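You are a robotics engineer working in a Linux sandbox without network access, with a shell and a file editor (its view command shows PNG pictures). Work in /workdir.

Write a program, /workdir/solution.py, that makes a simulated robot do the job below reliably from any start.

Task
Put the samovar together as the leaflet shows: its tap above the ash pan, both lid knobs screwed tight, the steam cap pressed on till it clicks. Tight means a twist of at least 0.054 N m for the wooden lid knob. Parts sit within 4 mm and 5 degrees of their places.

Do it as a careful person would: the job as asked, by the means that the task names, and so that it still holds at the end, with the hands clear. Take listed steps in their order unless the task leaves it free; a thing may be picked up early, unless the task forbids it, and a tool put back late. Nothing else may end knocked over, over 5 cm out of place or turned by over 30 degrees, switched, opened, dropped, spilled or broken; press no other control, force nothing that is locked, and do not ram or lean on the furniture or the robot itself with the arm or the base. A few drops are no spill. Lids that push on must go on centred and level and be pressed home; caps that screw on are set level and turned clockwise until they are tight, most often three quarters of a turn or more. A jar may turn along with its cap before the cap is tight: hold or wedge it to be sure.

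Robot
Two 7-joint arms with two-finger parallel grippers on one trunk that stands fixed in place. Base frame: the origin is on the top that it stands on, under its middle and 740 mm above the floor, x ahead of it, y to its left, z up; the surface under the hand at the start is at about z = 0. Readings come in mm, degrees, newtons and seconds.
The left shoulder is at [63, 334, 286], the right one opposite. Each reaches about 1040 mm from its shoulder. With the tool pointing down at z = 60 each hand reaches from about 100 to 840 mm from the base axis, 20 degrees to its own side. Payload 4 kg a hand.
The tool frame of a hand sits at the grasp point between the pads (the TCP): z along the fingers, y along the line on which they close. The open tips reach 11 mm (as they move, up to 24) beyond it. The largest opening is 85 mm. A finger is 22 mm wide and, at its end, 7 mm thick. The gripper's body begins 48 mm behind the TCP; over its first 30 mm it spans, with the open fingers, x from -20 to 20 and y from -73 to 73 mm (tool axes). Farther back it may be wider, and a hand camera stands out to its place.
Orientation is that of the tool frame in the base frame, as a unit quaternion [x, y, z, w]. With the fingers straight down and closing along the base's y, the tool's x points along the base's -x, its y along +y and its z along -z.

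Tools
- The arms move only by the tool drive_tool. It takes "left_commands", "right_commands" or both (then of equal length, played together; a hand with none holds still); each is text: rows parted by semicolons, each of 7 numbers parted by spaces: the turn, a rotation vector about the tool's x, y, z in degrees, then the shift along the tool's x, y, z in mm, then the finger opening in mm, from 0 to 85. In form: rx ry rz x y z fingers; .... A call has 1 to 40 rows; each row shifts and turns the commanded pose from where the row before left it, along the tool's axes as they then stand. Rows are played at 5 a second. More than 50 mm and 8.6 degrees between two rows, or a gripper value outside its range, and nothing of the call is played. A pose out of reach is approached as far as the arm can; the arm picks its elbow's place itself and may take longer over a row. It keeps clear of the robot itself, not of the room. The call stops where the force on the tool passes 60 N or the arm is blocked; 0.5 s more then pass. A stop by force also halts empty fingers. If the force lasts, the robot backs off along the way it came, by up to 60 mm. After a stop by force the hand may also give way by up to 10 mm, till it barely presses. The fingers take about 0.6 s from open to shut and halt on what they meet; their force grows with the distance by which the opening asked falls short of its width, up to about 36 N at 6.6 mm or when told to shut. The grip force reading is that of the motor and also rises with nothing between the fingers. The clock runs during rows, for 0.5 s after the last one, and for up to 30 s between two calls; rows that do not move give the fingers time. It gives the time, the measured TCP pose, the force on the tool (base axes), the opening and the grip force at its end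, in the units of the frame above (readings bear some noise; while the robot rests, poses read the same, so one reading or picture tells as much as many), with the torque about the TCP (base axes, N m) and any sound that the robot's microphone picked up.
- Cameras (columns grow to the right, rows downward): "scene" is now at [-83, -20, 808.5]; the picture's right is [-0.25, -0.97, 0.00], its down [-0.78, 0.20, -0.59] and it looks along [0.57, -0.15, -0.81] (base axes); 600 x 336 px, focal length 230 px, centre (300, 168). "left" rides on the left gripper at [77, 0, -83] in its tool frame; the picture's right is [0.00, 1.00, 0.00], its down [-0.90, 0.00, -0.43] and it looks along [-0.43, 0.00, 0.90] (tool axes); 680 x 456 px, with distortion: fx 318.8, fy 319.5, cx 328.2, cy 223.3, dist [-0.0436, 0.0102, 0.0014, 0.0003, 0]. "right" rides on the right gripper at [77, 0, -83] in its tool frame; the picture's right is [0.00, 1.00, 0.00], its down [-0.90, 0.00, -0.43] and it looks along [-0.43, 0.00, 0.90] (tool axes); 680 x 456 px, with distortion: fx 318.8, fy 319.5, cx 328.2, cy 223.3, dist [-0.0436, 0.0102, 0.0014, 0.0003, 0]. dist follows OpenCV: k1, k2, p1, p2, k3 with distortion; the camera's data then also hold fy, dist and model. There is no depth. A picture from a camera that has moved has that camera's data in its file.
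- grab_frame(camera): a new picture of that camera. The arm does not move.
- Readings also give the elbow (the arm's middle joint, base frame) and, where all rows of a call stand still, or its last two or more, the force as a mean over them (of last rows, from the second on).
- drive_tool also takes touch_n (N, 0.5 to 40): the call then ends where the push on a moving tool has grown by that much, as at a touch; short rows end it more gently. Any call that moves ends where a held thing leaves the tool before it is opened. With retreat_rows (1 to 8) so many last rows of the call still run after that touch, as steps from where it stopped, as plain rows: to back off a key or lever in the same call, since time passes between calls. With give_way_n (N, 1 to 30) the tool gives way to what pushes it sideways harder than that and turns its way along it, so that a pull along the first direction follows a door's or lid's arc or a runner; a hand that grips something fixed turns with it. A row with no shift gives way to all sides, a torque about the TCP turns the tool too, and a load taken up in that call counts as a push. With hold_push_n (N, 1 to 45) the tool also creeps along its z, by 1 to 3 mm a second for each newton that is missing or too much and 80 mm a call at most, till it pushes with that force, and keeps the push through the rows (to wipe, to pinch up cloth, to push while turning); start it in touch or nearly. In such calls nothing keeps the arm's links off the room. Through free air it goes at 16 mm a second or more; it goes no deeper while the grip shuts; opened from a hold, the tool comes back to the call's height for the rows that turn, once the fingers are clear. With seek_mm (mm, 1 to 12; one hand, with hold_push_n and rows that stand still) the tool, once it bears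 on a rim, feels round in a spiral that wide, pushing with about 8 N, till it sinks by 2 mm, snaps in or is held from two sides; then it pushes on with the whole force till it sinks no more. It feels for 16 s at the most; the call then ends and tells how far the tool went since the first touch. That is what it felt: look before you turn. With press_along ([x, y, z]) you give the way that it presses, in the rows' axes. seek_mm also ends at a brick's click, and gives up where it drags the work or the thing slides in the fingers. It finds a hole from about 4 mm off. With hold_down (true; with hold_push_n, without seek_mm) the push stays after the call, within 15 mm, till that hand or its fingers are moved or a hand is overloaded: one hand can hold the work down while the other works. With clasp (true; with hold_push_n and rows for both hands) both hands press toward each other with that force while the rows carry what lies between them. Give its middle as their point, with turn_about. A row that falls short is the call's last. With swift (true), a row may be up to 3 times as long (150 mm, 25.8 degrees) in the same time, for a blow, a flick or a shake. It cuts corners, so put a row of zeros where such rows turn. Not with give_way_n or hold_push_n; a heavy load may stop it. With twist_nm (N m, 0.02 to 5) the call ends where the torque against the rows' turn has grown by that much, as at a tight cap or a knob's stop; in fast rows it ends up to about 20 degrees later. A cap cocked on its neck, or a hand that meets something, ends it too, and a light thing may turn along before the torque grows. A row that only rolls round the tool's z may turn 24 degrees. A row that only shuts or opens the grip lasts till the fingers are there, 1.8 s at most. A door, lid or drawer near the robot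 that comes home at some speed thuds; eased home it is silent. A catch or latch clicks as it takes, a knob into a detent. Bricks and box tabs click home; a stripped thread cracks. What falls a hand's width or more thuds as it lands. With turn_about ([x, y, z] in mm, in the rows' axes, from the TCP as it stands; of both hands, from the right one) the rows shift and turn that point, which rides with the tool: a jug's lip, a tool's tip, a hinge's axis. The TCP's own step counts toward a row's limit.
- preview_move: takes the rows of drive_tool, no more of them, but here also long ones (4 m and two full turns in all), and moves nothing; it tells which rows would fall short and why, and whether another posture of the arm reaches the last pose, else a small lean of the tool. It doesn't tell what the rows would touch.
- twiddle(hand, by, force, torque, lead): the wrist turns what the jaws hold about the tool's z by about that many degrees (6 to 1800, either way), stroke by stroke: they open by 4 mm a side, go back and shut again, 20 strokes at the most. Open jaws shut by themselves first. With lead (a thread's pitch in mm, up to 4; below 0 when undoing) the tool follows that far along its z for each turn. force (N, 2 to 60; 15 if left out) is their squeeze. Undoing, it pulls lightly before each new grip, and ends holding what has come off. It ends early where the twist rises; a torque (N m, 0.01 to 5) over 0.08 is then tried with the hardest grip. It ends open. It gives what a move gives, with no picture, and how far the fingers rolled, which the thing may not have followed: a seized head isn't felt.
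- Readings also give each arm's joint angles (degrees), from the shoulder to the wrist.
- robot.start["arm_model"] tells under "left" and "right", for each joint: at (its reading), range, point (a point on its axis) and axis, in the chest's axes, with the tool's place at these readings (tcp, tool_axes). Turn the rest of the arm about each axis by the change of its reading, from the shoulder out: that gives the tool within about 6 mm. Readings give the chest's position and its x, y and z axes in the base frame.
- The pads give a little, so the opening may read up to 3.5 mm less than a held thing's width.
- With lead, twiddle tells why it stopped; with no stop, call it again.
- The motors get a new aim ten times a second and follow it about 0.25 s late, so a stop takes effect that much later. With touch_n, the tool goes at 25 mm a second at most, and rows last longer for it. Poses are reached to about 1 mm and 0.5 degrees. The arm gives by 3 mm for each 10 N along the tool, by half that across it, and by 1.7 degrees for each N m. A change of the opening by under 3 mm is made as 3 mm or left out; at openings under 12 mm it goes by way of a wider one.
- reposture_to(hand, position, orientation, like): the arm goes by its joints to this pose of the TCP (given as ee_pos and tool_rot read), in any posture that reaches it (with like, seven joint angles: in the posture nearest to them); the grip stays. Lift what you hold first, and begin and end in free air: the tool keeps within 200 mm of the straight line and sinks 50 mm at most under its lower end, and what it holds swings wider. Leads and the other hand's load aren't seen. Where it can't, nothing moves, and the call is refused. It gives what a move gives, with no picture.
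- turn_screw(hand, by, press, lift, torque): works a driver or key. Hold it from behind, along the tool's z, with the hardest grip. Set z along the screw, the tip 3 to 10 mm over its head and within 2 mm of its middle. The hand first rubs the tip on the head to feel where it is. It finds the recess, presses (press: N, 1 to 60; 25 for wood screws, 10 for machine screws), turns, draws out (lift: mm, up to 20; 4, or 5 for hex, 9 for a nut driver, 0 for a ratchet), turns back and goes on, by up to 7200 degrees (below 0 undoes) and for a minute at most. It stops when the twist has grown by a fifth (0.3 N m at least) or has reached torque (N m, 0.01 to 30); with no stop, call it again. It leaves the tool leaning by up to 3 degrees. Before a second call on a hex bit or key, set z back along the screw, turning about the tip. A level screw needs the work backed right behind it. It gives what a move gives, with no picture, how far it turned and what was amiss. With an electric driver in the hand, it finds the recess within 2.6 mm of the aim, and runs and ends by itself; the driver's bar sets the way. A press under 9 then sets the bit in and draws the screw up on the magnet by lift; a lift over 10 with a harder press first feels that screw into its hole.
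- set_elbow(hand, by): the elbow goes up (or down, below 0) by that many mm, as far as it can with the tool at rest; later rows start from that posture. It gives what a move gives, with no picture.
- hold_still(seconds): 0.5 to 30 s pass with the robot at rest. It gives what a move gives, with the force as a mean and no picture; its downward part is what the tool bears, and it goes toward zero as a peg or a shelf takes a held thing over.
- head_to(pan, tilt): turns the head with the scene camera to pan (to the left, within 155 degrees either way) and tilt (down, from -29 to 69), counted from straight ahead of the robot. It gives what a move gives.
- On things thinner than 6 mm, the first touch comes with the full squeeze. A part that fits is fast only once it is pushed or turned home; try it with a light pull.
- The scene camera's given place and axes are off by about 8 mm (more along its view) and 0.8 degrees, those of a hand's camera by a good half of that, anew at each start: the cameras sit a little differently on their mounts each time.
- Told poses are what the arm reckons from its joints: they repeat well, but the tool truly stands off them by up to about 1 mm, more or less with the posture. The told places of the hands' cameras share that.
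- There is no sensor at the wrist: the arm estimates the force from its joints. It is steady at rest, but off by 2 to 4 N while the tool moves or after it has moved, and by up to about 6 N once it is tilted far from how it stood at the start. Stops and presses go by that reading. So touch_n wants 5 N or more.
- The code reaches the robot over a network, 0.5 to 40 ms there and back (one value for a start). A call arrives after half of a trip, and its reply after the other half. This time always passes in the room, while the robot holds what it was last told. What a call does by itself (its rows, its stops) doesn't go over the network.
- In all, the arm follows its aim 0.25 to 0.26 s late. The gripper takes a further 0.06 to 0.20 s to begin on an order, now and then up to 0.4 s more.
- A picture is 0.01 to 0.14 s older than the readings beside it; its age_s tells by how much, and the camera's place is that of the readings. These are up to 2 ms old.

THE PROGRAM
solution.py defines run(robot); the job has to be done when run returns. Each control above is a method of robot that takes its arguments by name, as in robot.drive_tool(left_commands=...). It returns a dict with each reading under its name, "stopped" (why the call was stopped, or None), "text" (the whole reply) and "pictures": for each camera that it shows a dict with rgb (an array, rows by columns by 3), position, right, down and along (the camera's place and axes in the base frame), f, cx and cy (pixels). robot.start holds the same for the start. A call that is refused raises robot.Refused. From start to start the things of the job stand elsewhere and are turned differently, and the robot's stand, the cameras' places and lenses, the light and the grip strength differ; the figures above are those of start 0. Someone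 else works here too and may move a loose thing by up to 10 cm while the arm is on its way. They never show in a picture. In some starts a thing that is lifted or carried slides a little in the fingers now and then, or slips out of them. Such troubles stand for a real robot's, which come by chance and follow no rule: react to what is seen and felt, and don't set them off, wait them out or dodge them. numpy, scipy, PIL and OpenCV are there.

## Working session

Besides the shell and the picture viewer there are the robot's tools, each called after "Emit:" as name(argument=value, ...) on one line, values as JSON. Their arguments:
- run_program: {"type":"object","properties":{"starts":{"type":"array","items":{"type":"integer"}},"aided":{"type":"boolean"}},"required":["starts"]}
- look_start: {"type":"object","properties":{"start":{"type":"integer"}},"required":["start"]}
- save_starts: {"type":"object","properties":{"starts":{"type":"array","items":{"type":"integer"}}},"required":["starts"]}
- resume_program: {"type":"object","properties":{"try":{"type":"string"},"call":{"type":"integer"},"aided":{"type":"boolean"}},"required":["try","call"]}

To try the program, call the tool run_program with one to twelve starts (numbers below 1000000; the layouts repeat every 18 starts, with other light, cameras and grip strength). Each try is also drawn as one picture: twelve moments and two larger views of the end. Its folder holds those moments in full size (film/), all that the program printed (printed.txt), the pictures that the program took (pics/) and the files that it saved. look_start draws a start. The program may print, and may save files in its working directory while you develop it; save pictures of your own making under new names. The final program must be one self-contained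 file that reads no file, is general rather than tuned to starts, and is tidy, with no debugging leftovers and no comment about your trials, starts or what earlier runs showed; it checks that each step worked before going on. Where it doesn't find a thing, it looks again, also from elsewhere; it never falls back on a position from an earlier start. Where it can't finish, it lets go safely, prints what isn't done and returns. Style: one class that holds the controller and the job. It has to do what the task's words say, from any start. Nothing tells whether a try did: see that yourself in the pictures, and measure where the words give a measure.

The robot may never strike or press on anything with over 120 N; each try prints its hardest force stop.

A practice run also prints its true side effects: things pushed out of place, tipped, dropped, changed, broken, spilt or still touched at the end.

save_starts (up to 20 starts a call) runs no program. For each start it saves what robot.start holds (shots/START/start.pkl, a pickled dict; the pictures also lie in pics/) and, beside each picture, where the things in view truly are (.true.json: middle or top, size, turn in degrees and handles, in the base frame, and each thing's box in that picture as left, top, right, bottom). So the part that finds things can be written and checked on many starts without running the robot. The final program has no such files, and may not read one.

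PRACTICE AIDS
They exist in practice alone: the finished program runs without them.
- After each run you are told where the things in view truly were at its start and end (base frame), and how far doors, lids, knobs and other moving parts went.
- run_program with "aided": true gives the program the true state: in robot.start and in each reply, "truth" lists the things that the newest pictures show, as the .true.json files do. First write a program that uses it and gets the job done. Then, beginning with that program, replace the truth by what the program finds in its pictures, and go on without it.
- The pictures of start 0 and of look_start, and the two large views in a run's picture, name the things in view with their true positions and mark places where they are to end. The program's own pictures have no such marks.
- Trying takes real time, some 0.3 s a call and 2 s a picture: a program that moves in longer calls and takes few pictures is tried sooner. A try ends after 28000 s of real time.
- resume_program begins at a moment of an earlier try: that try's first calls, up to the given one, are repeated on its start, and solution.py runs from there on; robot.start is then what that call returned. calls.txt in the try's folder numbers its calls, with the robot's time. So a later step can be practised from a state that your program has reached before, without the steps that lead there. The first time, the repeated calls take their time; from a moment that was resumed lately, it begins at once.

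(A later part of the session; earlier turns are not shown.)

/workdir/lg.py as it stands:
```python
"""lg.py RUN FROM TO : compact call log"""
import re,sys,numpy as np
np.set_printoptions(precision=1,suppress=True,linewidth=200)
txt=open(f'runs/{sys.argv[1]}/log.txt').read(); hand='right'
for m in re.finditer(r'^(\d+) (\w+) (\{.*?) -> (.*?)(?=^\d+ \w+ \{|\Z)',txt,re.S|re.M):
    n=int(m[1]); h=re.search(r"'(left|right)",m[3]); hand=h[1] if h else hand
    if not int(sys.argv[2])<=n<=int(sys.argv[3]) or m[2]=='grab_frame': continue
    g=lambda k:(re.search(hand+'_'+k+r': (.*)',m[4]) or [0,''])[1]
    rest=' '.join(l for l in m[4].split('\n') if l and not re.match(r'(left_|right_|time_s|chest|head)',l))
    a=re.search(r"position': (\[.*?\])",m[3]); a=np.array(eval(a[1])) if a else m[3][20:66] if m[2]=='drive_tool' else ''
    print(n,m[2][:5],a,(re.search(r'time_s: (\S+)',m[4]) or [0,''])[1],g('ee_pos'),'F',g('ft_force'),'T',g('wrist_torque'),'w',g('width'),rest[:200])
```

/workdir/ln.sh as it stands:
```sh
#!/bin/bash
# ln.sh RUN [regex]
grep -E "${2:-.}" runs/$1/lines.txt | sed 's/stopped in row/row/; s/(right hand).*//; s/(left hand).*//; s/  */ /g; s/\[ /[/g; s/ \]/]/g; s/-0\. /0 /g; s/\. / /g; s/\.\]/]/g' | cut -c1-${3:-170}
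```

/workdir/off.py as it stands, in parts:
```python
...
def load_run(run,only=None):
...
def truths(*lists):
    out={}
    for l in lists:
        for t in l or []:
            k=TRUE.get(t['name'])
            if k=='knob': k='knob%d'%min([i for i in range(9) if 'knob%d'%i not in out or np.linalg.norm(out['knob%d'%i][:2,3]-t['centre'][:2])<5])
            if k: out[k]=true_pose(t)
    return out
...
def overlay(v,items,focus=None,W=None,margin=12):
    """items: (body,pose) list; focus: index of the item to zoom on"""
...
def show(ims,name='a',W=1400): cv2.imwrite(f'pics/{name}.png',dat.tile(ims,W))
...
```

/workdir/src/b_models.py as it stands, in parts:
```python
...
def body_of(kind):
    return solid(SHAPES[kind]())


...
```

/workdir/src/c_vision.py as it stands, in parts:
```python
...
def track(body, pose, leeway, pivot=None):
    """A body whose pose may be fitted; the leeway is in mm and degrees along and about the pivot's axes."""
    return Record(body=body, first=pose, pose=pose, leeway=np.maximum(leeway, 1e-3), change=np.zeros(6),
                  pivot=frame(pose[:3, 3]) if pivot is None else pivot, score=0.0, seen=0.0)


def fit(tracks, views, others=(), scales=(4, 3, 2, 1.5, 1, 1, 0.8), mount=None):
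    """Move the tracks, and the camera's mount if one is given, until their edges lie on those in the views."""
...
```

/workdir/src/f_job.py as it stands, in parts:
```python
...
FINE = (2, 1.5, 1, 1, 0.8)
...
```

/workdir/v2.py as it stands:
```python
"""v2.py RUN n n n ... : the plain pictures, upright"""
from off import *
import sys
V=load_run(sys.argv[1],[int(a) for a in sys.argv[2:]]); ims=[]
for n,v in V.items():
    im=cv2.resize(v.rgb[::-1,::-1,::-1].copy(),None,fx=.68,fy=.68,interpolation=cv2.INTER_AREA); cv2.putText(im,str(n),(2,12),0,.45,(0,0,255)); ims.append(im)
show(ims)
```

```bash
cd /workdir; grep -l "left the tool" runs/01[56]_start*/log.txt; grep -c "left the tool" runs/01[56]_start*/log.txt | grep -v ':0'; for s in 128 130; do echo == $s; ./ln.sh 016_start$s 'SETBACK|EVENT|PLAN (grate|lid)|grip|load (grate|lid)' 140 | head -44; done
```

```text
runs/015_start109/log.txt
runs/016_start124/log.txt
runs/016_start128/log.txt
runs/016_start130/log.txt
runs/016_start131/log.txt
runs/015_start109/log.txt:2
runs/016_start124/log.txt:1
runs/016_start128/log.txt:4
runs/016_start130/log.txt:1
runs/016_start131/log.txt:1
== 128
55 grip w16.1 F 25.0 0.59 [0.5 -0.3 -0.4] err [-0.4 0 0.2] 0.8 t0
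69 PLAN grate t137 right lean 0 turn 150 spin 90 cost 9.5
76 grip w13.6 F 25.2 0.50 [-0.4 0.1 0.1] err [-1.2 -0.5 -0.1] t0
78 EVENT reposture_to [] stopped 
79 SETBACK grate it slipped out of the fingers
89 PLAN grate t167 right lean 0 turn 270 spin 180 cost 9.8
96 grip w13.6 F 25.4 0.42 [-0.1 0 -0.4] err [-0.5 -1.1 -0.1] t0
98 EVENT reposture_to [] stopped 
99 SETBACK grate it slipped out of the fingers
108 PLAN grate t195 right lean 0 turn 90 spin 0 cost 12.4
115 grip w14.0 F 24.4 0.40 [0.2 -0.1 -0.4] err [-0.4 0.1 -0.1] t0
119 load grate 0.53/0.40/147 w14.0 [-0.2 0.1 0.2] [-0.1 0.3 0] err [-0.1 0.5 -0.7] t0 lag [0.2 0.2 0.2]
121 load grate 0.44/0.40/149 w14.0 [-0.1 0.1 0] [-0.3 0.1 -0] err [0.3 0 -0.7] t0 lag [0 0.1 0.2]
125 load grate 0.14/0.40/79 w14.0 [0 0.1 0.3] [-0.2 0.4 0] err [-0.4 -0.1 -0.2] t0 stop lag [0 -0.5 0]
144 grip w3.9 F 21.9 0.56 [0.2 -0.3 -0.4] err [-0.4 -0.8 0.2] 0.2 t0
167 grip w27.6 F 24.8 0.51 [0.5 0.5 0.3] err [-0.2 -0.7 -0] -0.1 t1
189 grip w41.6 F 24.6 0.58 [-0.5 -0.2 -0.3] err [-0.5 -0.3 -0.2] t0
204 PLAN lid t324 right lean 0 turn 0 spin 0 cost 10.8
212 grip w49.9 F 25.2 0.62 [0.2 0.1 0.2] err [-0.6 -0.9 0.2] -0.6 t0
214 EVENT reposture_to ['heard: thud'] stopped 
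215 SETBACK lid it slipped out of the fingers
225 PLAN lid t355 right lean 0 turn 0 spin 0 cost 11.5
235 grip w49.9 F 24.5 0.59 [-0.4 0.3 -0] err [-0.2 -1.1 0.2] -0.2 t0
237 EVENT reposture_to [] stopped 
238 SETBACK lid it slipped out of the fingers
248 PLAN lid t393 right lean 0 turn 0 spin 0 cost 11.4
258 grip w49.9 F 24.7 0.59 [-0.1 0.2 -0.5] err [-0.2 -0.6 0.2] -0.4 t0
264 load lid 0.59/0.59/406 w49.9 [0.3 0 -0.2] [0 -0.1 -0.1] err [0.2 -1.3 -0.1] -0.9 t0 lag [0.5 -0.1 0.6]
266 load lid 0.57/0.59/405 w49.9 [0.1 0 -0.2] [0.1 -0.1 0.1] err [0 -1.2 -0.2] -0.9 t0 lag [-0.2 0.5 -0.3]
270 load lid 0.52/0.59/220 w49.9 [0.1 -0.2 0.1] [0.1 -0.5 -0.2] err [0.3 -1.2 -0] -0.9 t0 stop lag [-0.2 0 -0]
281 grip w15.6 F 25.1 0.44 [0.3 -0.1 -0.1] err [0 -0.6 -0] t0
329 SETBACK steam cap it does not go in
348 grip w14.7 F 25.3 0.49 [0 -0.1 0.3] err [0 -0.4 0.4] t0
392 EVENT drive_tool ['heard: snap'] row 17 
403 grip w19.6 F 24.6 0.49 [-1.8 0 -0.7] err [-0.4 0 0] t1
449 EVENT twiddle [] the twist at the wrist rose to the torque asked for ['rolled: 2.0']
451 EVENT twiddle [] the twist at the wrist rose to the torque asked for ['rolled: 2.0']
464 grip w19.6 F 24.8 0.52 [-1.4 -0.1 -0.6] err [-0.3 0.8 0] t1
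510 EVENT twiddle [] the twist at the wrist rose to the torque asked for ['rolled: 3.0']
512 EVENT twiddle [] the twist at the wrist rose to the torque asked for ['rolled: 2.0']
521 SETBACK crown it is not where it was
537 grip w76.8 F 24.7 0.59 [-0.5 0 1] err [0.9 -0.4 0.1] t0
559 grip w8.1 F 24.9 0.77 [-0.7 -0.4 -0.2] err [-1.6 -0.3 -0] -0.4 t0
580 grip w54.1 F 24.8 0.40 [-0.1 0.1 0.2] err [0.5 -0.4 0.1] t0
== 130
56 grip w16.0 F 32.0 0.55 [0.2 0.3 0.1] err [-0.3 -0.6 0.2] -0.4 t0
70 PLAN grate t136 right lean 0 turn 150 spin 90 cost 9.5
77 grip w13.7 F 31.6 0.48 [0.1 0 0.5] err [-0.3 -0.5 -0.2] t0
79 EVENT reposture_to [] stopped 
80 SETBACK grate it slipped out of the fingers
90 PLAN grate t164 right lean 0 turn 270 spin 180 cost 9.8
97 grip w14.1 F 32.2 0.47 [-0.7 -0.1 -0.1] err [-0.4 -0.8 -0] t0
101 load grate 0.56/0.47/134 w14.1 [-0.2 0 0.1] [0 0.1 -0] err [0.2 -0.6 -0.4] t0 lag [0.5 -0.5 -0.1]
103 load grate 0.48/0.47/133 w14.1 [0.1 -0.1 0.1] [0.2 0.1 0] err [0 -0.8 -0.7] t0 lag [0.2 -0.1 0.2]
107 load grate 0.26/0.47/77 w14.1 [0.1 -0.2 -0.5] [0.2 -0.4 0] err [-0.2 -1.1 -0.3] t0 stop lag [-0.4 -0.5 0]
119 SETBACK grate it does not sit right
119 PLAN grate t205 right lean 0 turn 60 spin 240 cost 9.8
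122 SETBACK grate it is not where it was
```

```bash
cd /workdir; python - <<'E'
import glob,re
for f in sorted(glob.glob('runs/01[56]_start*/lines.txt')):
    L=open(f).read().split('\n'); 
    for i,l in enumerate(L):
        if ' grip ' in l:
            # loads before the first lag line
            for m in L[i+1:i+6]:
                if ' lag [' in m[:12] or 'SETBACK' in m: break
                if ' load ' in m:
                    g=re.findall(r'\[(.*?)\]',m); import numpy as np
                    a=np.array(g[0].split(),float); b=np.array(g[1].split(),float)
                    if np.abs(a).max()>1.3 or np.abs(b).max()>2: print(f[5:17],re.sub(r'\s+',' ',m)[:130])
E
for s in 128 130; do grep -B0 -A0 -E "^(77|78|97|98|213|214|236|237|79) " runs/016_start$s/log.txt | cut -c1-110; done;  python lg.py 016_start128 212 215;  python lg.py 016_start128 235 238; python lg.py 016_start128 76 78; python lg.py 016_start128 96 98
```

```text
015_start102 176 load grate 0.41/0.54/124 w14.0 [ 0.3 0.2 -1.4] [0.1 0.9 0. ] ADOPT err [0.1 0.2 8.5] t9 stop
015_start104 86 load grate 0.36/0.54/117 w13.6 [ 0.5 0. -2.1] [-0.5 0.7 0. ] ADOPT err [ 1.2 -0.9 13.2] t14 stop
015_start104 446 load grate 0.47/0.53/109 w13.6 [ 0.5 0.1 -1.9] [ 0.1 1.7 -0. ] ADOPT err [ 1.6 -0.2 7.3] t6 stop
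015_start104 448 load grate 0.52/0.53/146 w13.6 [ 0.4 -0.1 -0.2] [-0.1 4. -0. ] ADOPT err [ 3.5 -0.9 7.4] t6 
015_start108 516 load grate 0.42/0.31/134 w13.7 [-0.4 0.1 2.5] [-1. -1.2 -0. ] ADOPT err [ 0.4 -0.9 1. ] t1 
015_start108 522 load grate 0.34/0.31/106 w13.7 [ 0.3 0.1 -17.1] [0.6 0. 0. ] ADOPT err [ 1.4 -0.1 16.6] t0 stop
015_start108 524 load grate 0.36/0.31/110 w13.7 [0.2 0.1 7.6] [-0.4 0. -0. ] ADOPT err [ 1.2 -0. 8.6] t0 
015_start113 253 load grate 0.30/0.42/110 w14.1 [ -0.7 -0.2 -17.8] [-0.5 2.2 -0. ] ADOPT err [ 0.3 -0.3 18.2] t0 stop
015_start113 255 load grate 0.37/0.42/116 w14.1 [ 0.1 -0.1 7.3] [ 0.5 -0.9 -0. ] ADOPT err [-0.1 -0.3 11. ] t0 
016_start125 441 load teapot 0.91/0.92/20 w7.9 [ 0. -0.2 -0.1] [ 0.1 -12.1 -0.2] ADOPT err [-3.8 -6.5 12.6] 0.6 t0 lag [-0.3 -0.2 0.3]
016_start126 217 load steam cap 0.85/0.51/14 w15.2 [ 0.1 0.1 -0.3] [-0.1 3.3 0. ] ADOPT err [-0.2 0.3 0.6] t0 lag [ 0.5 -0.1 0.3]
016_start126 278 load left knob 0.65/0.37/28 w20.8 [ 0.1 -0. -0.2] [0.1 2.5 0. ] ADOPT err [ 0.8 -0.4 0.3] t0 lag [-0.1 -0.4 -0.6]
016_start126 437 load teapot 0.31/0.21/349 w8.0 [-0. 0. -3.2] [-0. -1. 0.2] ADOPT err [1.2 0.6 2.9] -0.0 t0 lag [-0.4 -0.2 -0.3]
77 drive_tool {'right_commands': '0.000 -0.000 -0.000 0.000 -0.000 -7.402 0.000;0.000 -0.000 -0.000 0.000 -0.0
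--
78 reposture_to {'hand': 'right', 'position': [488.0483413607997, -299.58810044504105, 139.60272154714187], 'l
--
79 drive_tool {'right_commands': '0.000 0.000 0.000 0.000 0.000 0.000 22.000'} -> time_s: 150.1
--
97 drive_tool {'right_commands': '0.000 0.000 0.000 0.000 -0.000 -7.402 0.000;0.000 0.000 0.000 0.000 -0.000 -
--
98 reposture_to {'hand': 'right', 'position': [559.9595485745265, -198.3616056992841, 139.05113510524637], 'li
--
213 drive_tool {'right_commands': '-0.000 -0.000 0.000 -0.000 -0.000 -7.857 0.000;-0.000 -0.000 0.000 -0.000 -
--
214 reposture_to {'hand': 'right', 'position': [374.3799796365378, -142.71397145537958, 412.94183306000457], '
--
236 drive_tool {'right_commands': '-0.000 0.000 -0.000 -0.000 0.000 -7.857 0.000;-0.000 0.000 -0.000 -0.000 0.
--
237 reposture_to {'hand': 'right', 'position': [450.50633356467506, -31.317661687320925, 157.52334975041623], 
77 grab_frame {'camera': 'right'} -> 
78 drive_tool {'right_commands': '-0.000 0.000 -0.000 0.000 -0.000 -7.402 0.000;-0.000 0.000 -0.000 0.000 -0.0
--
79 reposture_to {'hand': 'right', 'position': [522.1296146549128, -283.47272403805823, 139.96854565092715], 'l
--
97 grab_frame {'camera': 'right'} -> 
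98 drive_tool {'right_commands': '-0.000 0.000 -0.000 0.000 -0.000 -7.402 0.000;-0.000 0.000 -0.000 0.000 -0.0
--
213 drive_tool {'right_commands': '0.000 0.000 8.182 0.000 0.000 0.000 85.000;0.000 0.000 8.182 0.000 0.000 0.
--
214 grab_frame {'camera': 'right'} -> 
--
236 grab_frame {'camera': 'left'} -> 
237 drive_tool {'left_commands': '0.000 0.000 8.182 0.000 0.000 0.000 85.000;0.000 0.000 8.182 0.000 0.000 0.0
213 drive -0.000 -0.000 0.000 -0.000 -0.000 -7.857 0.000 336.4 [443.3, 15.1, 97.9] F [0.5, -1.6, -1.1] T [-0.02, 0.01, 0.03] w 49.9 right joints allow a turn about the tool's z of: [220.0, -220.0]
214 repos [ 374.4 -142.7  412.9] 338.6 [442.8, -34.9, 232.7] F [-2.1, 0.4, 0.5] T [-0.13, -0.51, 0.02] w 0.0 heard: thud stopped (right hand): the held thing left the tool; the commanded pose is now the measured one
215 drive 0.000 0.000 0.000 0.000 0.000 0.000 57.600'} 339.9 [442.7, -34.7, 229.9] F [-0.8, 0.7, 2.2] T [-0.13, -0.25, 0.03] w 58.0 right joints allow a turn about the tool's z of: [240.0, -220.0]
236 drive -0.000 0.000 -0.000 -0.000 0.000 -7.857 0.000; 374.0 [450.2, -29.9, 97.9] F [-1.5, 0.3, -2.0] T [-0.04, -0.08, 0.01] w 49.9 right joints allow a turn about the tool's z of: [240.0, -210.0]
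237 repos [450.5 -31.3 157.5] 375.9 [451.3, -31.0, 159.0] F [-1.1, -1.3, 1.1] T [0.07, -0.06, 0.15] w 0.0 stopped (right hand): the held thing left the tool; the commanded pose is now the measured one
238 drive 0.000 0.000 0.000 0.000 0.000 0.000 57.600'} 377.0 [451.3, -31.0, 159.1] F [-1.1, -1.4, 1.1] T [0.09, -0.06, 0.15] w 58.0 right joints allow a turn about the tool's z of: [240.0, -210.0]
77 drive 0.000 -0.000 -0.000 0.000 -0.000 -7.402 0.000; 146.7 [613.4, -462.5, 80.0] F [0.5, 0.7, -1.7] T [-0.29, 0.02, -0.07] w 13.6 right joints allow a turn about the tool's z of: [190.0, -230.0]
78 repos [ 488.  -299.6  139.6] 148.4 [568.6, -374.7, 112.3] F [0.7, 3.2, 2.3] T [-0.35, 0.01, 0.17] w 0.0 stopped (right hand): the held thing left the tool; the commanded pose is now the measured one
97 drive 0.000 0.000 0.000 0.000 -0.000 -7.402 0.000;0. 178.4 [586.2, -406.0, 80.5] F [-0.7, 2.2, 0.5] T [-0.42, -0.16, 0.0] w 13.6 right joints allow a turn about the tool's z of: [320.0, -120.0]
98 repos [ 560.  -198.4  139.1] 180.3 [568.0, -220.6, 133.3] F [-1.6, 2.0, 0.2] T [-0.31, -0.16, -0.05] w 0.0 stopped (right hand): the held thing left the tool; the commanded pose is now the measured one
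```

```bash
cd /workdir; python lg.py 016_start127 62 82 | cut -c1-230; python v2.py 016_start127 60 62 66 68 71 78
```

```text
63 drive -0.008 -0.000 -0.047 0.683 -0.159 4.788 0.000; 128.4 [632.5, -234.2, 50.2] F [0.3, 0.4, -1.2] T [-0.15, -0.03, 0.05] w 15.8 right joints allow a turn about the tool's z of: [180.0, -230.0]
64 drive 0.000 0.000 0.000 -2.546 0.190 -0.045 0.000;0. 129.3 [630.2, -233.2, 50.7] F [-0.4, 0.7, -1.7] T [-0.13, -0.15, 0.08] w 15.8 right joints allow a turn about the tool's z of: [180.0, -230.0]
65 drive 0.000 0.000 0.000 -1.957 -0.001 0.343 0.000;0. 131.7 [617.4, -229.0, 52.9] F [-2.0, 0.3, 2.6] T [0.06, 0.09, 0.1] w 15.1 right joints allow a turn about the tool's z of: [180.0, -230.0] stopped in row 9 (right hand): the 
67 drive 0.000 0.000 0.000 3.232 0.001 -0.567 0.000;0.0 133.7 [633.9, -234.7, 51.2] F [-2.0, -0.2, 0.4] T [-0.06, -0.44, -0.01] w 15.1 right joints allow a turn about the tool's z of: [180.0, -230.0]
69 drive -0.086 1.894 -0.038 -2.274 -0.132 -2.852 0.000 135.1 [629.2, -232.8, 61.4] F [0.3, -0.4, -0.9] T [0.17, -0.21, -0.07] w 15.1 right joints allow a turn about the tool's z of: [180.0, -230.0]
70 drive -0.000 0.000 -0.000 -1.981 -0.006 0.148 0.000; 137.0 [623.5, -232.0, 61.5] F [0.5, 0.5, 0.0] T [-0.12, -0.17, -0.03] w 15.1 right joints allow a turn about the tool's z of: [180.0, -230.0] stopped in row 6 (right hand): t
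72 drive 0.000 0.000 -0.000 3.471 0.010 -0.259 0.000;0. 138.2 [630.7, -233.3, 60.6] F [-0.6, 0.5, -0.3] T [-0.09, -0.25, -0.05] w 15.1 right joints allow a turn about the tool's z of: [180.0, -230.0]
74 drive -0.000 0.000 -0.000 -2.542 0.823 -0.360 0.000; 139.2 [629.0, -233.4, 61.7] F [-1.0, 0.8, -1.7] T [-0.13, -0.25, -0.04] w 15.1 right joints allow a turn about the tool's z of: [180.0, -230.0]
75 drive 0.000 0.000 -0.000 -1.981 -0.006 0.148 0.000;0 140.9 [623.0, -231.7, 62.5] F [0.1, 0.2, -0.3] T [-0.11, -0.26, -0.03] w 15.1 right joints allow a turn about the tool's z of: [180.0, -230.0] stopped in row 6 (right hand): 
77 drive 0.000 0.000 -0.000 3.715 0.011 -0.278 0.000;0. 142.2 [629.8, -234.2, 61.5] F [-1.9, 0.1, -0.1] T [-0.1, -0.38, 0.1] w 15.1 right joints allow a turn about the tool's z of: [180.0, -230.0]
79 drive -0.000 0.000 -0.000 -2.367 0.392 0.929 0.000;0 143.2 [627.9, -233.3, 61.5] F [-2.1, 0.1, 0.2] T [-0.08, -0.38, 0.01] w 15.1 right joints allow a turn about the tool's z of: [180.0, -230.0]
80 drive -0.000 0.000 -0.000 -1.981 -0.006 0.148 0.000; 147.9 [592.0, -222.7, 63.1] F [2.1, -0.3, 1.6] T [-0.03, -0.15, 0.13] w 0.0 right joints allow a turn about the tool's z of: [190.0, -240.0] stopped in row 21 (right hand): t
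82 drive 0.000 0.000 0.000 0.000 0.000 0.000 23.800'} 149.1 [591.8, -222.6, 61.9] F [1.2, -0.3, 1.5] T [0.01, -0.26, 0.09] w 24.1 right joints allow a turn about the tool's z of: [190.0, -240.0]
```

View /workdir/pics/a.png

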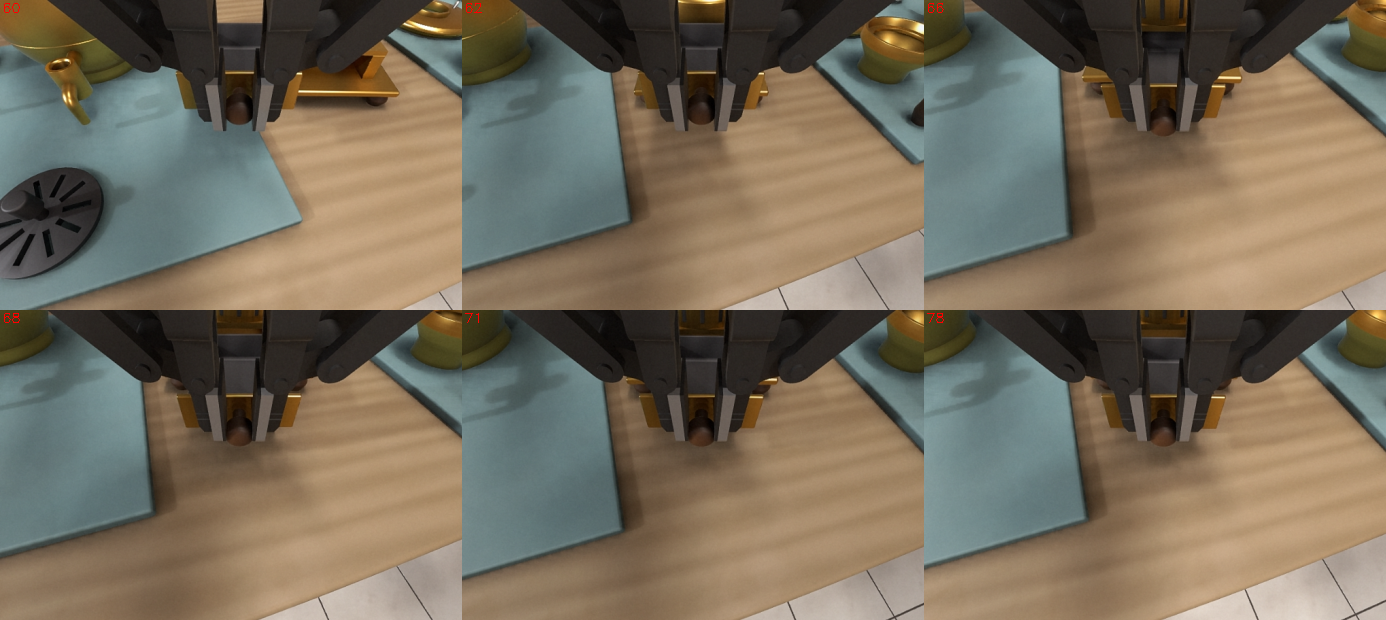

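```bash
cd /workdir; ./ln.sh 016_start125 . 140 | grep -A26 'PLAN teapot t' | head -34; echo; ./ln.sh 016_start126 . 140 | grep -A12 'PLAN teapot t' | head -14;  ./ln.sh 016_start128 . 140 | grep -A9 'PLAN teapot t' | head -10
```

```text
428 PLAN teapot t866 right lean 0 turn 0 spin 0 cost 9.6
432 take teapot 0.70/204 [1.5 0.2 0] y-0.2 t0.0 err [2.1 1 0] -0.2 t0
436 grip w7.9 F 37.5 0.92 [0.2 0.1 0.3] err [1.8 0.1 0] -0.3 t0
441 load teapot 0.91/0.92/20 w7.9 [0 -0.2 -0.1] [0.1 -12.1 -0.2] ADOPT err [-3.8 -6.5 12.6] 0.6 t0 lag [-0.3 -0.2 0.3]
443 load teapot 0.94/0.92/19 w7.9 [0.1 0 0.1] [0 -0.2 0] err [-1.6 -2 25.9] 0.4 t12 lag [0 0.6 0.4]
443 bring crown 0.67/307 [-0.4 -0.9 0.1] y-0.0 t0.0 err [0.2 -1.1 -0.1] t0
444 lag [0 0 0]
447 load teapot 0.92/0.92/20 w7.9 [0.1 0 0.1] [0.1 -0.4 0.1] err [-1.4 -2.2 20.7] -0.5 t9 stop lag [0.2 0.5 0.1]
449 load teapot 0.91/0.92/20 w7.9 [0.1 0.1 0.2] [0.2 -0.4 0.1] err [-1.8 -2.7 20.7] 0.4 t9 lag [0.6 0 -1]
452 load teapot 0.92/0.92/20 w7.9 [0.1 0.1 0.1] [0.1 -0.4 0.2] err [-1.1 -1.8 20.2] 0.4 t10 stop lag [0.3 0.2 0.1]
454 load teapot 0.91/0.92/18 w7.9 [0.1 0.1 0.1] [0.1 -0.4 0.1] err [-1.9 -2.8 20.4] 0.3 t9 lag [1.2 1.1 -0.7]
457 load teapot 0.92/0.92/20 w7.9 [0.1 0.1 0.1] [0.3 -0.4 0.1] err [-1.5 -3 19.3] 0.3 t9 stop lag [1.9 0.7 -0.6]
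459 load teapot 0.92/0.92/20 w7.9 [0.1 0.1 0.2] [0.2 -0.4 0.1] err [-1.5 -3.1 19.3] 0.3 t9 lag [1.9 0.7 -1.3]
462 load teapot 0.92/0.92/20 w7.9 [0.1 0.1 0.2] [0.1 -0.4 0.1] err [-1.7 -2.8 19.5] 0.4 t9 stop lag [0 -0.4 0.3]
464 load teapot 0.91/0.92/20 w7.9 [0.1 0.2 0.2] [0.1 -0.4 0.2] err [-1.3 -2.6 19.3] 0.5 t9 lag [0.7 -0.6 -0.4]
467 load teapot 0.92/0.92/20 w7.9 [0.1 0.1 0.2] [0.3 -0.4 0.1] err [-1.8 -2.1 18] -0.3 t8 stop lag [-0.4 -1.1 0.3]
469 load teapot 0.92/0.92/20 w7.9 [0.1 0.2 0.2] [0.2 -0.4 0.2] err [-1.8 -1.9 18.9] -0.3 t9 lag [-0.4 -1.2 -0]
472 load teapot 0.91/0.92/18 w7.9 [0.1 0.1 0.2] [0.2 -0.4 0.1] err [-1.3 -2.2 18.2] 0.3 t9 stop lag [0 -0.4 0]
474 load teapot 0.92/0.92/20 w7.9 [0.1 0.1 0.1] [0.2 -0.4 0.1] err [-1.1 -1.8 18.8] 0.2 t9 lag [-0.2 -0.9 -0.2]
477 load teapot 0.92/0.92/20 w7.9 [0.1 0.2 0.1] [0.2 -0.4 0.2] err [-0.8 -2.8 18.8] 0.2 t9 stop lag [0 -0.3 0]
479 load teapot 0.91/0.92/20 w7.9 [0.2 0.1 0.2] [0.2 -0.4 0.2] err [-0.8 -1.9 18.8] 0.2 t9 lag [0 -0.2 -0.2]
482 load teapot 0.90/0.92/19 w7.9 [0.1 0.2 0.1] [0.1 -0.4 0.2] err [-0.8 -2.8 18.2] -0.3 t8 stop lag [-0.5 0.4 -0.1]
484 load teapot 0.89/0.92/20 w7.9 [0.1 0.2 0.1] [0.1 -0.4 0.2] err [-0.8 -2.8 18.2] -0.3 t8 lag [-0.5 0.4 -0.7]
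484 SETBACK teapot it does not go in
489 load teapot 0.94/0.92/20 w7.9 [0.1 0.2 0] [0.2 -0.3 0.2] err [2.2 0.6 18.6] -0.2 t8 lag [0.6 -0.5 0.1]
490 lag [0.1 0.2 0.3]
493 load teapot 0.93/0.92/20 w7.9 [0 0.2 -0] [0.2 -0.2 0.3] err [2.9 0.3 17.6] -0.3 t8 stop lag [-0.1 0 -0.1]

424 PLAN teapot t884 right lean 0 turn 0 spin 0 cost 10.1
428 take teapot 0.62/318 [-0.3 -0.5 0.3] y0.0 t0.0 err [1 0.3 0.3] -0.2 t0
432 grip w8.0 F 42.7 0.21 [0 -0.7 0.1] err [0.3 1 0.6] 0.4 t0
437 load teapot 0.31/0.21/349 w8.0 [0 0 -3.2] [0 -1 0.2] ADOPT err [1.2 0.6 2.9] -0.0 t0 lag [-0.4 -0.2 -0.3]
439 load teapot 0.37/0.21/349 w8.0 [-0.2 0 0.4] [-0.1 0.1 0.1] err [1.3 0.6 4.4] 0.1 t1 lag [-0.5 -0.1 -0.1]
439 bring crown 0.56/251 [0.7 0.3 -0] y-0.1 t0.0 err [1.6 0 -0.2] t0
440 lag [0.1 -1 -0.2]
443 load teapot 0.37/0.21/347 w8.0 [-0.1 0 0.3] [-0.2 0 0.2] err [1.1 0.1 3.9] 0.1 t1 stop lag [0.5 -0.3 -0]
445 load teapot 0.35/0.21/351 w8.0 [-0.1 0 0.5] [0 0.4 0.1] err [0.5 0.5 4.1] 0.1 t1 lag [0.1 -0.7 0.4]
448 load teapot 0.36/0.21/349 w8.0 [-0.1 0 0.6] [0 0.5 0.2] err [0.1 -0.2 4.1] 0.1 t1 stop lag [0.5 -0.6 -0.2]
450 load teapot 0.37/0.21/352 w8.0 [-0.1 0 0.5] [0.1 0.4 0.1] err [0.8 -0.5 3.9] 0.1 t1 lag [-0.1 -0.3 0.4]
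453 load teapot 0.36/0.21/349 w8.0 [-0.1 0 0.4] [-0.1 0.2 0.2] err [0.7 0.4 4.1] 0.1 t1 stop lag [0.2 -0.6 -0]
455 load teapot 0.37/0.21/350 w8.0 [0 0 0.6] [0 0.4 0.1] err [0.7 0 4.2] 0.1 t1 lag [0.2 -0.2 0.3]
--
551 PLAN teapot t1039 right lean 0 turn 0 spin 0 cost 9.2
555 take teapot 0.61/216 [-2.1 -0.2 -0] y-0.1 t0.0 err [-2 -0.5 -0] -0.1 t0
559 grip w8.1 F 24.9 0.77 [-0.7 -0.4 -0.2] err [-1.6 -0.3 -0] -0.4 t0
563 load teapot 0.82/0.77/16 w8.1 [-0.1 0 0.1] [0 0.3 -0] err [-0.6 0.8 -0.2] -0.7 t0 lag [-0.2 -0.1 0.5]
565 load teapot 0.81/0.77/16 w8.1 [-0.1 0 0.1] [0 0.4 -0] err [-0.5 0.7 0.1] -0.7 t0 lag [0.3 0 0.2]
565 bring crown 0.54/419 [-0.7 -0.4 0.1] y0.5 t0.0 err [0.1 -0.3 -0.1] t0
566 lag [-0.2 -0.1 -0]
569 load teapot 0.82/0.77/16 w8.1 [-0.1 0 0.1] [-0.1 0.4 -0] err [-0.7 0.6 -0.2] -0.7 t0 stop lag [-0.4 -0.4 0]
569 in teapot pecks 1 [0.2 0.2 0.3] F [-0.1, 0.4, 1.1]
573 confirm teapot 0.65/206 [0.1 0.2 0.3] y0.1 t0.3 err [-0.7 0.7 -0.2] -0.6 t0
```

```bash
cd /workdir; python - <<'E'
from off import *
ims=[]
for run,ns in (('016_start125',(436,441,443)),('016_start126',(432,437,443))):
    V=load_run(run,ns)
    for n,v in V.items():
        s=v.s; P=s['tool']@s['inhand'] if s['held'] else s['poses']['teapot']
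        im=overlay(v,[(body_of('teapot'),P)],None,460); ims.append(im)
show(ims)
E
```

```text
(no output)
```

View /workdir/pics/a.png

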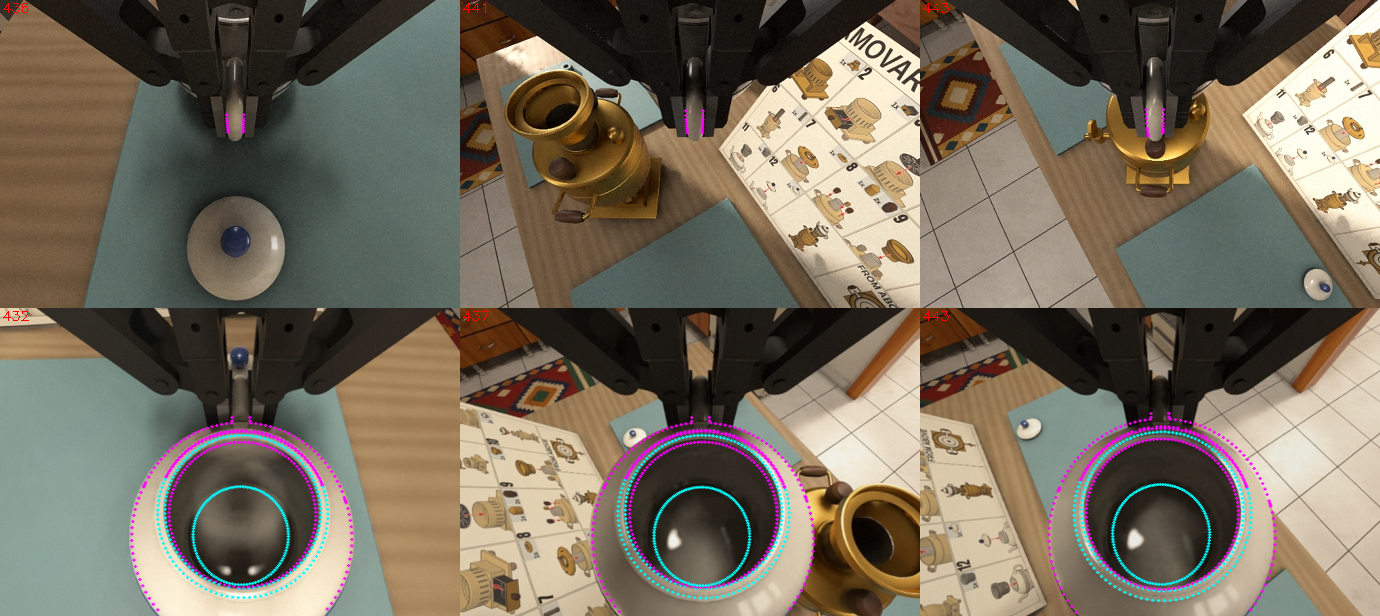

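```bash
cd /workdir; cat refine.py | head -50; python - <<'E'
from off import *
ims=[]
for run,ns in (('016_start126',(428,432)),('016_start128',(555,573))):
    V=load_run(run,ns)
    for n,v in V.items():
        P=truths(v.s['truth'])['teapot']
        f=fit([track(body_of('teapot'),P,[1,1,.3,.2,.2,1])],[v],(),FINE); print(n,f.score,f.seen,(f.pose-P)[:3,3])
        im=overlay(v,[(body_of('teapot'),f.pose)],0,690,15); ims.append(im)
show(ims)
E
```

```text
import re,sys,pickle
PIXEL_SHIFT=0.0
exec(open('src/a_geom.py').read()); exec(open('src/c_vision.py').read()); src=open('models_dev.py').read(); exec(src)
import dat
def tip(w): return 11+13*np.sqrt(max(0,1-(w/85.5)**2))
def hand_body(w):
    t=tip(w); S=[]
    for s in(-1,1):
        S+=[block((-13,13),(s*(w/2-2),s*(w/2+10)),(t-42,t+3)),block((-21,21),(s*max(w/2-22,0),s*(w/2+32)),(-75,t-38)),block((-13,13),(s*w/2,s*(w/2+22)),(t-42,t-20))]
    return solid(S)
class Vals:
    def __init__(s,d=None): s.k=0; s.d=d; s.vals=[]
    def __call__(s,x):
        x=x+(s.d[s.k] if s.d is not None else 0); s.k+=1; s.vals.append(x); return x
D=dat.load('007_start0'); R_,c_,x_=pickle.load(open('runs/007_start0/ba.pkl','rb'))
HB=hand_body(85); VW={}
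for i,d in enumerate(D):
    if d['tag']=='jaw': continue
    v=make_view(d); v.hand=d['hand']; v.base=np.eye(4); v.base[:3,:3]=d['R']; v.base[:3,3]=d['c']; v.pose=v.base.copy()
    v.screens=[(HB,frame(d['p'],Rotation.from_quat(d['q']).as_rotvec(degrees=True)))]; VW[i]=v
try: POS,MT=pickle.load(open('pos.pkl','rb'))
except FileNotFoundError:
    POS={'foot':[506,-165,0,58],'pan':[610,-351,8,89],'grate':[609,-456,8,0],'boiler':[419.5,-427.5,8,89],'plug':[485,-569,8,89],'pipe':[388,-564,8,0],'lid':[445,39,8,90],'knob':[650,-13,8,0],'knob2':[650,42,8,0],'cap':[651,97,8,0],'crown':[575,13,8,0],'teapot':[519,193,8,180],'strainer':[646,172,8,0],'potlid':[400,194,8,0]}
    POS={k:np.array(v,float) for k,v in POS.items()}; MT={'left':np.zeros(6),'right':np.zeros(6)}
def fn(n): return globals()[n.rstrip('2')]
def P(n): return upright(POS[n][:3],POS[n][3])
def setm():
    for v in VW.values(): v.pose=v.base@frame(MT[v.hand][:3],MT[v.hand][3:])
setm()
def overlay(n,i,B,k=None,W=340):
    v=VW[i]; idx,w=shown_edges(v,B[n],P(n),[(B[m],P(m)) for m in B if m!=n]); _,px,nm=edge_pixels(v,B[n].rows[idx],P(n))
    lo=px.min(0)-8; hi=px.max(0)+8; k=W/(hi-lo).max()
    M=np.array([[-k,0,hi[0]*k],[0,-k,hi[1]*k]]); im=cv2.warpAffine(v.rgb[...,::-1].copy(),M,tuple(((hi-lo)*k).astype(int).tolist()),flags=cv2.INTER_CUBIC)
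    for p,ww in zip((hi-px)*k,w): cv2.circle(im,tuple(np.round(p*8).astype(int).tolist()),8,(255,0,255) if ww==1 else (255,255,0),-1,cv2.LINE_AA,3)
    cv2.putText(im,str(i),(2,12),0,.4,(0,0,255)); return im
def bodies(): return {n:solid(fn(n)(Vals())) for n in POS}
if __name__=='__main__':
  names=list(POS); kinds=[n for n in names if n!='knob2']
  for rnd,scale in enumerate([float(a) for a in sys.argv[1:]]):
    B=bodies(); off={}; N=12
    for n in names: off['p'+n]=N; N+=3
    base={}; dP={}
    for n in kinds:
        a=Vals(); r0=np.vstack([s.rows for s in fn(n)(a)]); base[n]=np.array(a.vals); off[n]=N; N+=a.k; L=[]
        for j in range(a.k):
            for e in (1e-3,-1e-3):
                r1=np.vstack([s.rows for s in fn(n)(Vals(np.eye(a.k)[j]*e))])
                if len(r1)==len(r0): L.append((r1-r0)[:,:3]/e); break
            else: L.append(np.zeros((len(r0),3)))
        dP[n]=np.stack(L,-1)
428 0.6074886141246069 323.54999999999995 [0.81 0.18 0.27]
432 0.1811800563389625 345.2 [ 0.01 -0.52  0.23]
555 0.541213948424228 217.60000000000002 [ 0.26 -0.5   0.08]
573 0.6258071718432936 215.10000000000002 [-0.54  0.76 -0.07]
```

View /workdir/pics/a.png

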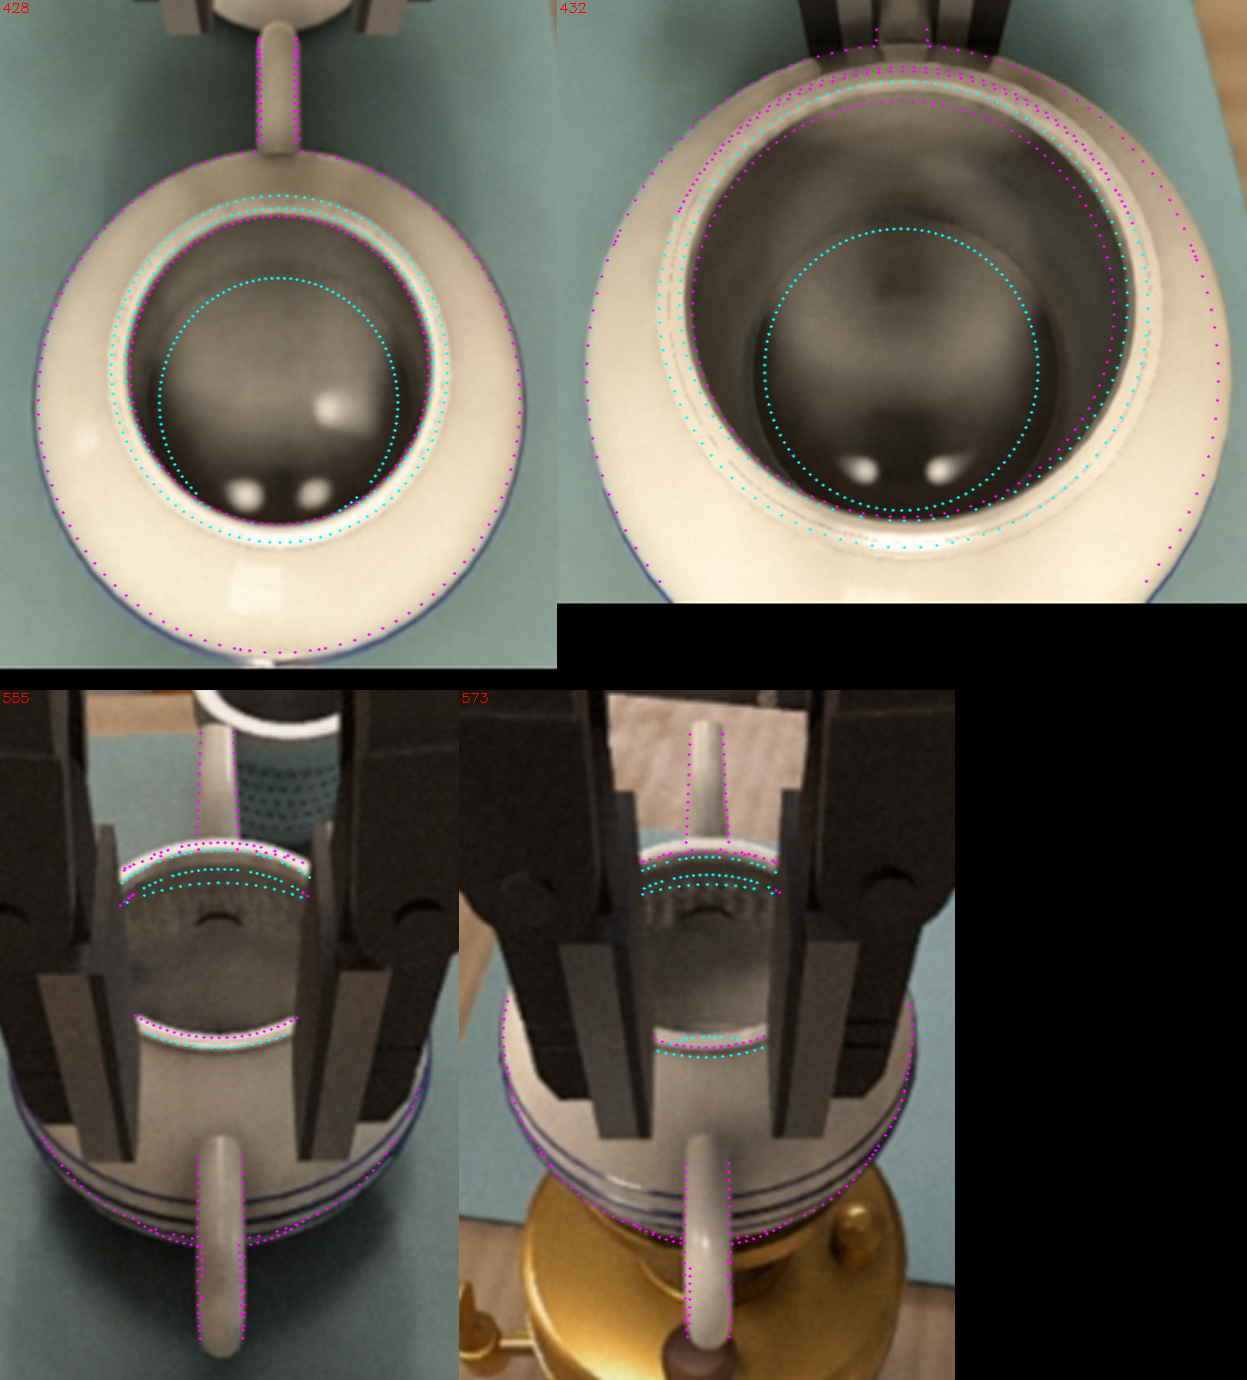

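```bash
cd /workdir; for s in 120 121 122 123 125 126 128 129 130 131; do echo -n "$s: "; ./ln.sh 016_start$s '(confirm|inspect) grate' 120 | sed 's/grate//' | tr '\n' '|'; echo; done; ./ln.sh 016_start131 . 130 | sed -n '35,52p'; echo;  ./ln.sh 016_start128 . 130 | grep -A14 'PLAN steam' | head -16
```

```text
120: 96 confirm  0.11/86 [0.1 -0.3 -0.1] y-0.0 t0.2 err [-0.3 -0.4 0.4] t0|104 inspect  0.27/246 [0.2 0.1 -0.4] y0.0 t0.4 err [-0.2 0 0.1] t0|
121: 101 confirm  0.27/93 [1.3 -0.2 -0] y-0.0 t0.2 err [0.3 -0.8 0.5] t0|109 inspect  0.37/257 [-0.7 -0.2 -0.8] y0.0 t0.6 err [-0.3 -0.8 -0.3] t0|
122: 91 confirm  0.49/98 [0.8 -0.5 0.2] y0.0 t0.2 err [0.6 -0.7 0.7] t0|
123: 90 confirm  0.32/93 [1.3 -0.5 -0.1] y-0.0 t0.1 err [0.7 0.2 0.4] t0|98 inspect  0.40/251 [-0.6 -0.2 -0.5] y0.0 t0.6 err [0.3 0.4 0] t0|
125: 91 confirm  0.22/88 [1.6 0 0] y0.0 t0.2 err [0.6 -0.4 0.6] t0|99 inspect  0.31/245 [-0.3 0.2 -0.4] y0.0 t0.2 err [0.2 -0.2 0.1] t0|
126: 103 confirm  0.21/93 [1.2 -0.3 0] y-0.0 t0.1 err [1.3 -0.5 0.6] t0|111 inspect  0.31/263 [-0.5 0 -0.2] y-0.0 t0.4 err [1.1 -0.2 0.4] t0|
128: 129 confirm  0.28/96 [0 -0.8 -0.2] y-0.0 t0.3 err [-0.5 -1 0.2] t0|137 inspect  0.33/262 [0.1 0.7 -0.3] y-0.0 t0.3 err [-0.4 -1 0.1] t0|
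129: 91 confirm  0.45/92 [1.3 -0.1 0.2] y0.0 t0.2 err [0 0.1 0.6] t0|
130: 111 confirm  0.29/89 [-0.3 1.2 0.1] y0.0 t0.2 err [-1.2 -0.6 0.6] t0|119 inspect  0.39/343 [-0.2 0.6 2.8] y0.0 t0.7 err [-1.1 -1.2 15.3] t0|130 inspect  0.22/198 [0.2 -2 -2.2] y0.0 t1.5 err [0.9 2.2 5.8] t0|
131: 147 confirm  0.23/96 [0.3 -1.3 -0] y0.0 t0.3 err [-0.2 -0.8 0.3] t0|155 inspect  0.39/330 [0.3 -0.3 2.4] y-0.0 t1.4 err [-0.2 0.2 14.7] t0|
140 lag [0 0.5 0.7]
143 load grate 0.16/0.43/108 w13.5 [0.1 0 -3.2] [0 23.6 0] err [0 1 -0.4] t0 stop lag [-0.5 0 -0]
143 in grate pecks 1 [0.5 0.4 -0.7] F [-0.7, -0.5, 0.2]
147 confirm grate 0.23/96 [0.3 -1.3 -0] y0.0 t0.3 err [-0.2 -0.8 0.3] t0
155 inspect grate 0.39/330 [0.3 -0.3 2.4] y-0.0 t1.4 err [-0.2 0.2 14.7] t0
155 SETBACK grate it does not sit right
155 PLAN grate t326 left lean 0 turn 60 spin 120 cost 9.4
158 take grate 0.37/124 [0.4 0.6 0.1] y0.1 t1.4 err [0.1 0.8 14.8] t0
163 SETBACK grate the grip is not as it should be
165 PLAN grate t338 left lean 0 turn 0 spin 120 cost 9.4
168 take grate 0.38/122 [0.1 -0.1 0.1] y0.1 t1.4 err [0.2 0.6 14.9] t0
173 SETBACK grate the grip is not as it should be
175 PLAN grate t348 left lean 0 turn 0 spin 120 cost 9.4
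178 take grate 0.38/120 [0 -0.1 0.1] y0.1 t1.4 err [0.2 0.5 15] t0
183 SETBACK grate the grip is not as it should be
187 end t364 wall {'drive_tool': 714, 'reposture_to': 437, 'grab_frame': 92} cpu 101 MB 319

274 PLAN steam cap t432 right lean 0 turn 210 spin 90 cost 17.2
277 take steam cap 0.73/34 [-1 0.1 -0] y0.0 t0.0 err [-0.1 -0.7 -0] t0
281 grip w15.6 F 25.1 0.44 [0.3 -0.1 -0.1] err [0 -0.6 -0] t0
285 load steam cap 0.65/0.44/18 w15.6 [0.1 0.1 -0.1] [0 0.5 0] err [-0.1 -0.8 0.2] t0 lag [0.2 0.2 0.3]
287 load steam cap 0.65/0.44/18 w15.6 [0.1 0.1 -0] [0 0.5 0] err [-0.3 -0.8 0.5] t0 lag [0 0.6 -0]
287 bring lid 0.57/583 [0.3 0 -0.2] y-0.2 t0.0 err [0.4 -0.8 0.1] -0.5 t0
289 lag [-0.1 0 0.7]
292 load steam cap 0.00/0.44/0 w14.7 [0 0 0] [0 0 -0] err [-0.7 0.2 0.7] t3 stop lag [-0.5 -0.3 0]
294 load steam cap 0.00/0.44/0 w14.7 [0 0 0] [0 0 -0] err [-0.1 -0.1 0.1] t3 lag [-0.1 0 -0.3]
297 load steam cap 0.00/0.44/0 w14.7 [0 0 0] [0 0 -0] err [-0.5 -0.1 0.9] t3 stop lag [-0.6 0 0]
299 load steam cap 0.00/0.44/0 w14.7 [0 0 0] [0 0 -0] err [-0.8 -0.1 0.4] t3 lag [-0.3 0 0.4]
302 load steam cap 0.00/0.44/0 w14.7 [0 0 0] [0 0 -0] err [-0.8 -0.1 0.3] t3 stop lag [0 0.1 0]
304 load steam cap 0.00/0.44/0 w14.7 [0 0 0] [0 0 -0] err [-0.8 0.1 1.1] t3 lag [0 -0.1 -0.3]
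307 load steam cap 0.00/0.44/0 w14.7 [0 0 0] [0 0 -0] err [-0.5 -0.7 0.6] t4 stop lag [-0.5 -0.4 0]
309 load steam cap 0.00/0.44/0 w14.7 [0 0 0] [0 0 -0] err [-0.4 -0.8 0.7] t4 lag [-0.6 -0.3 0.1]
--
```

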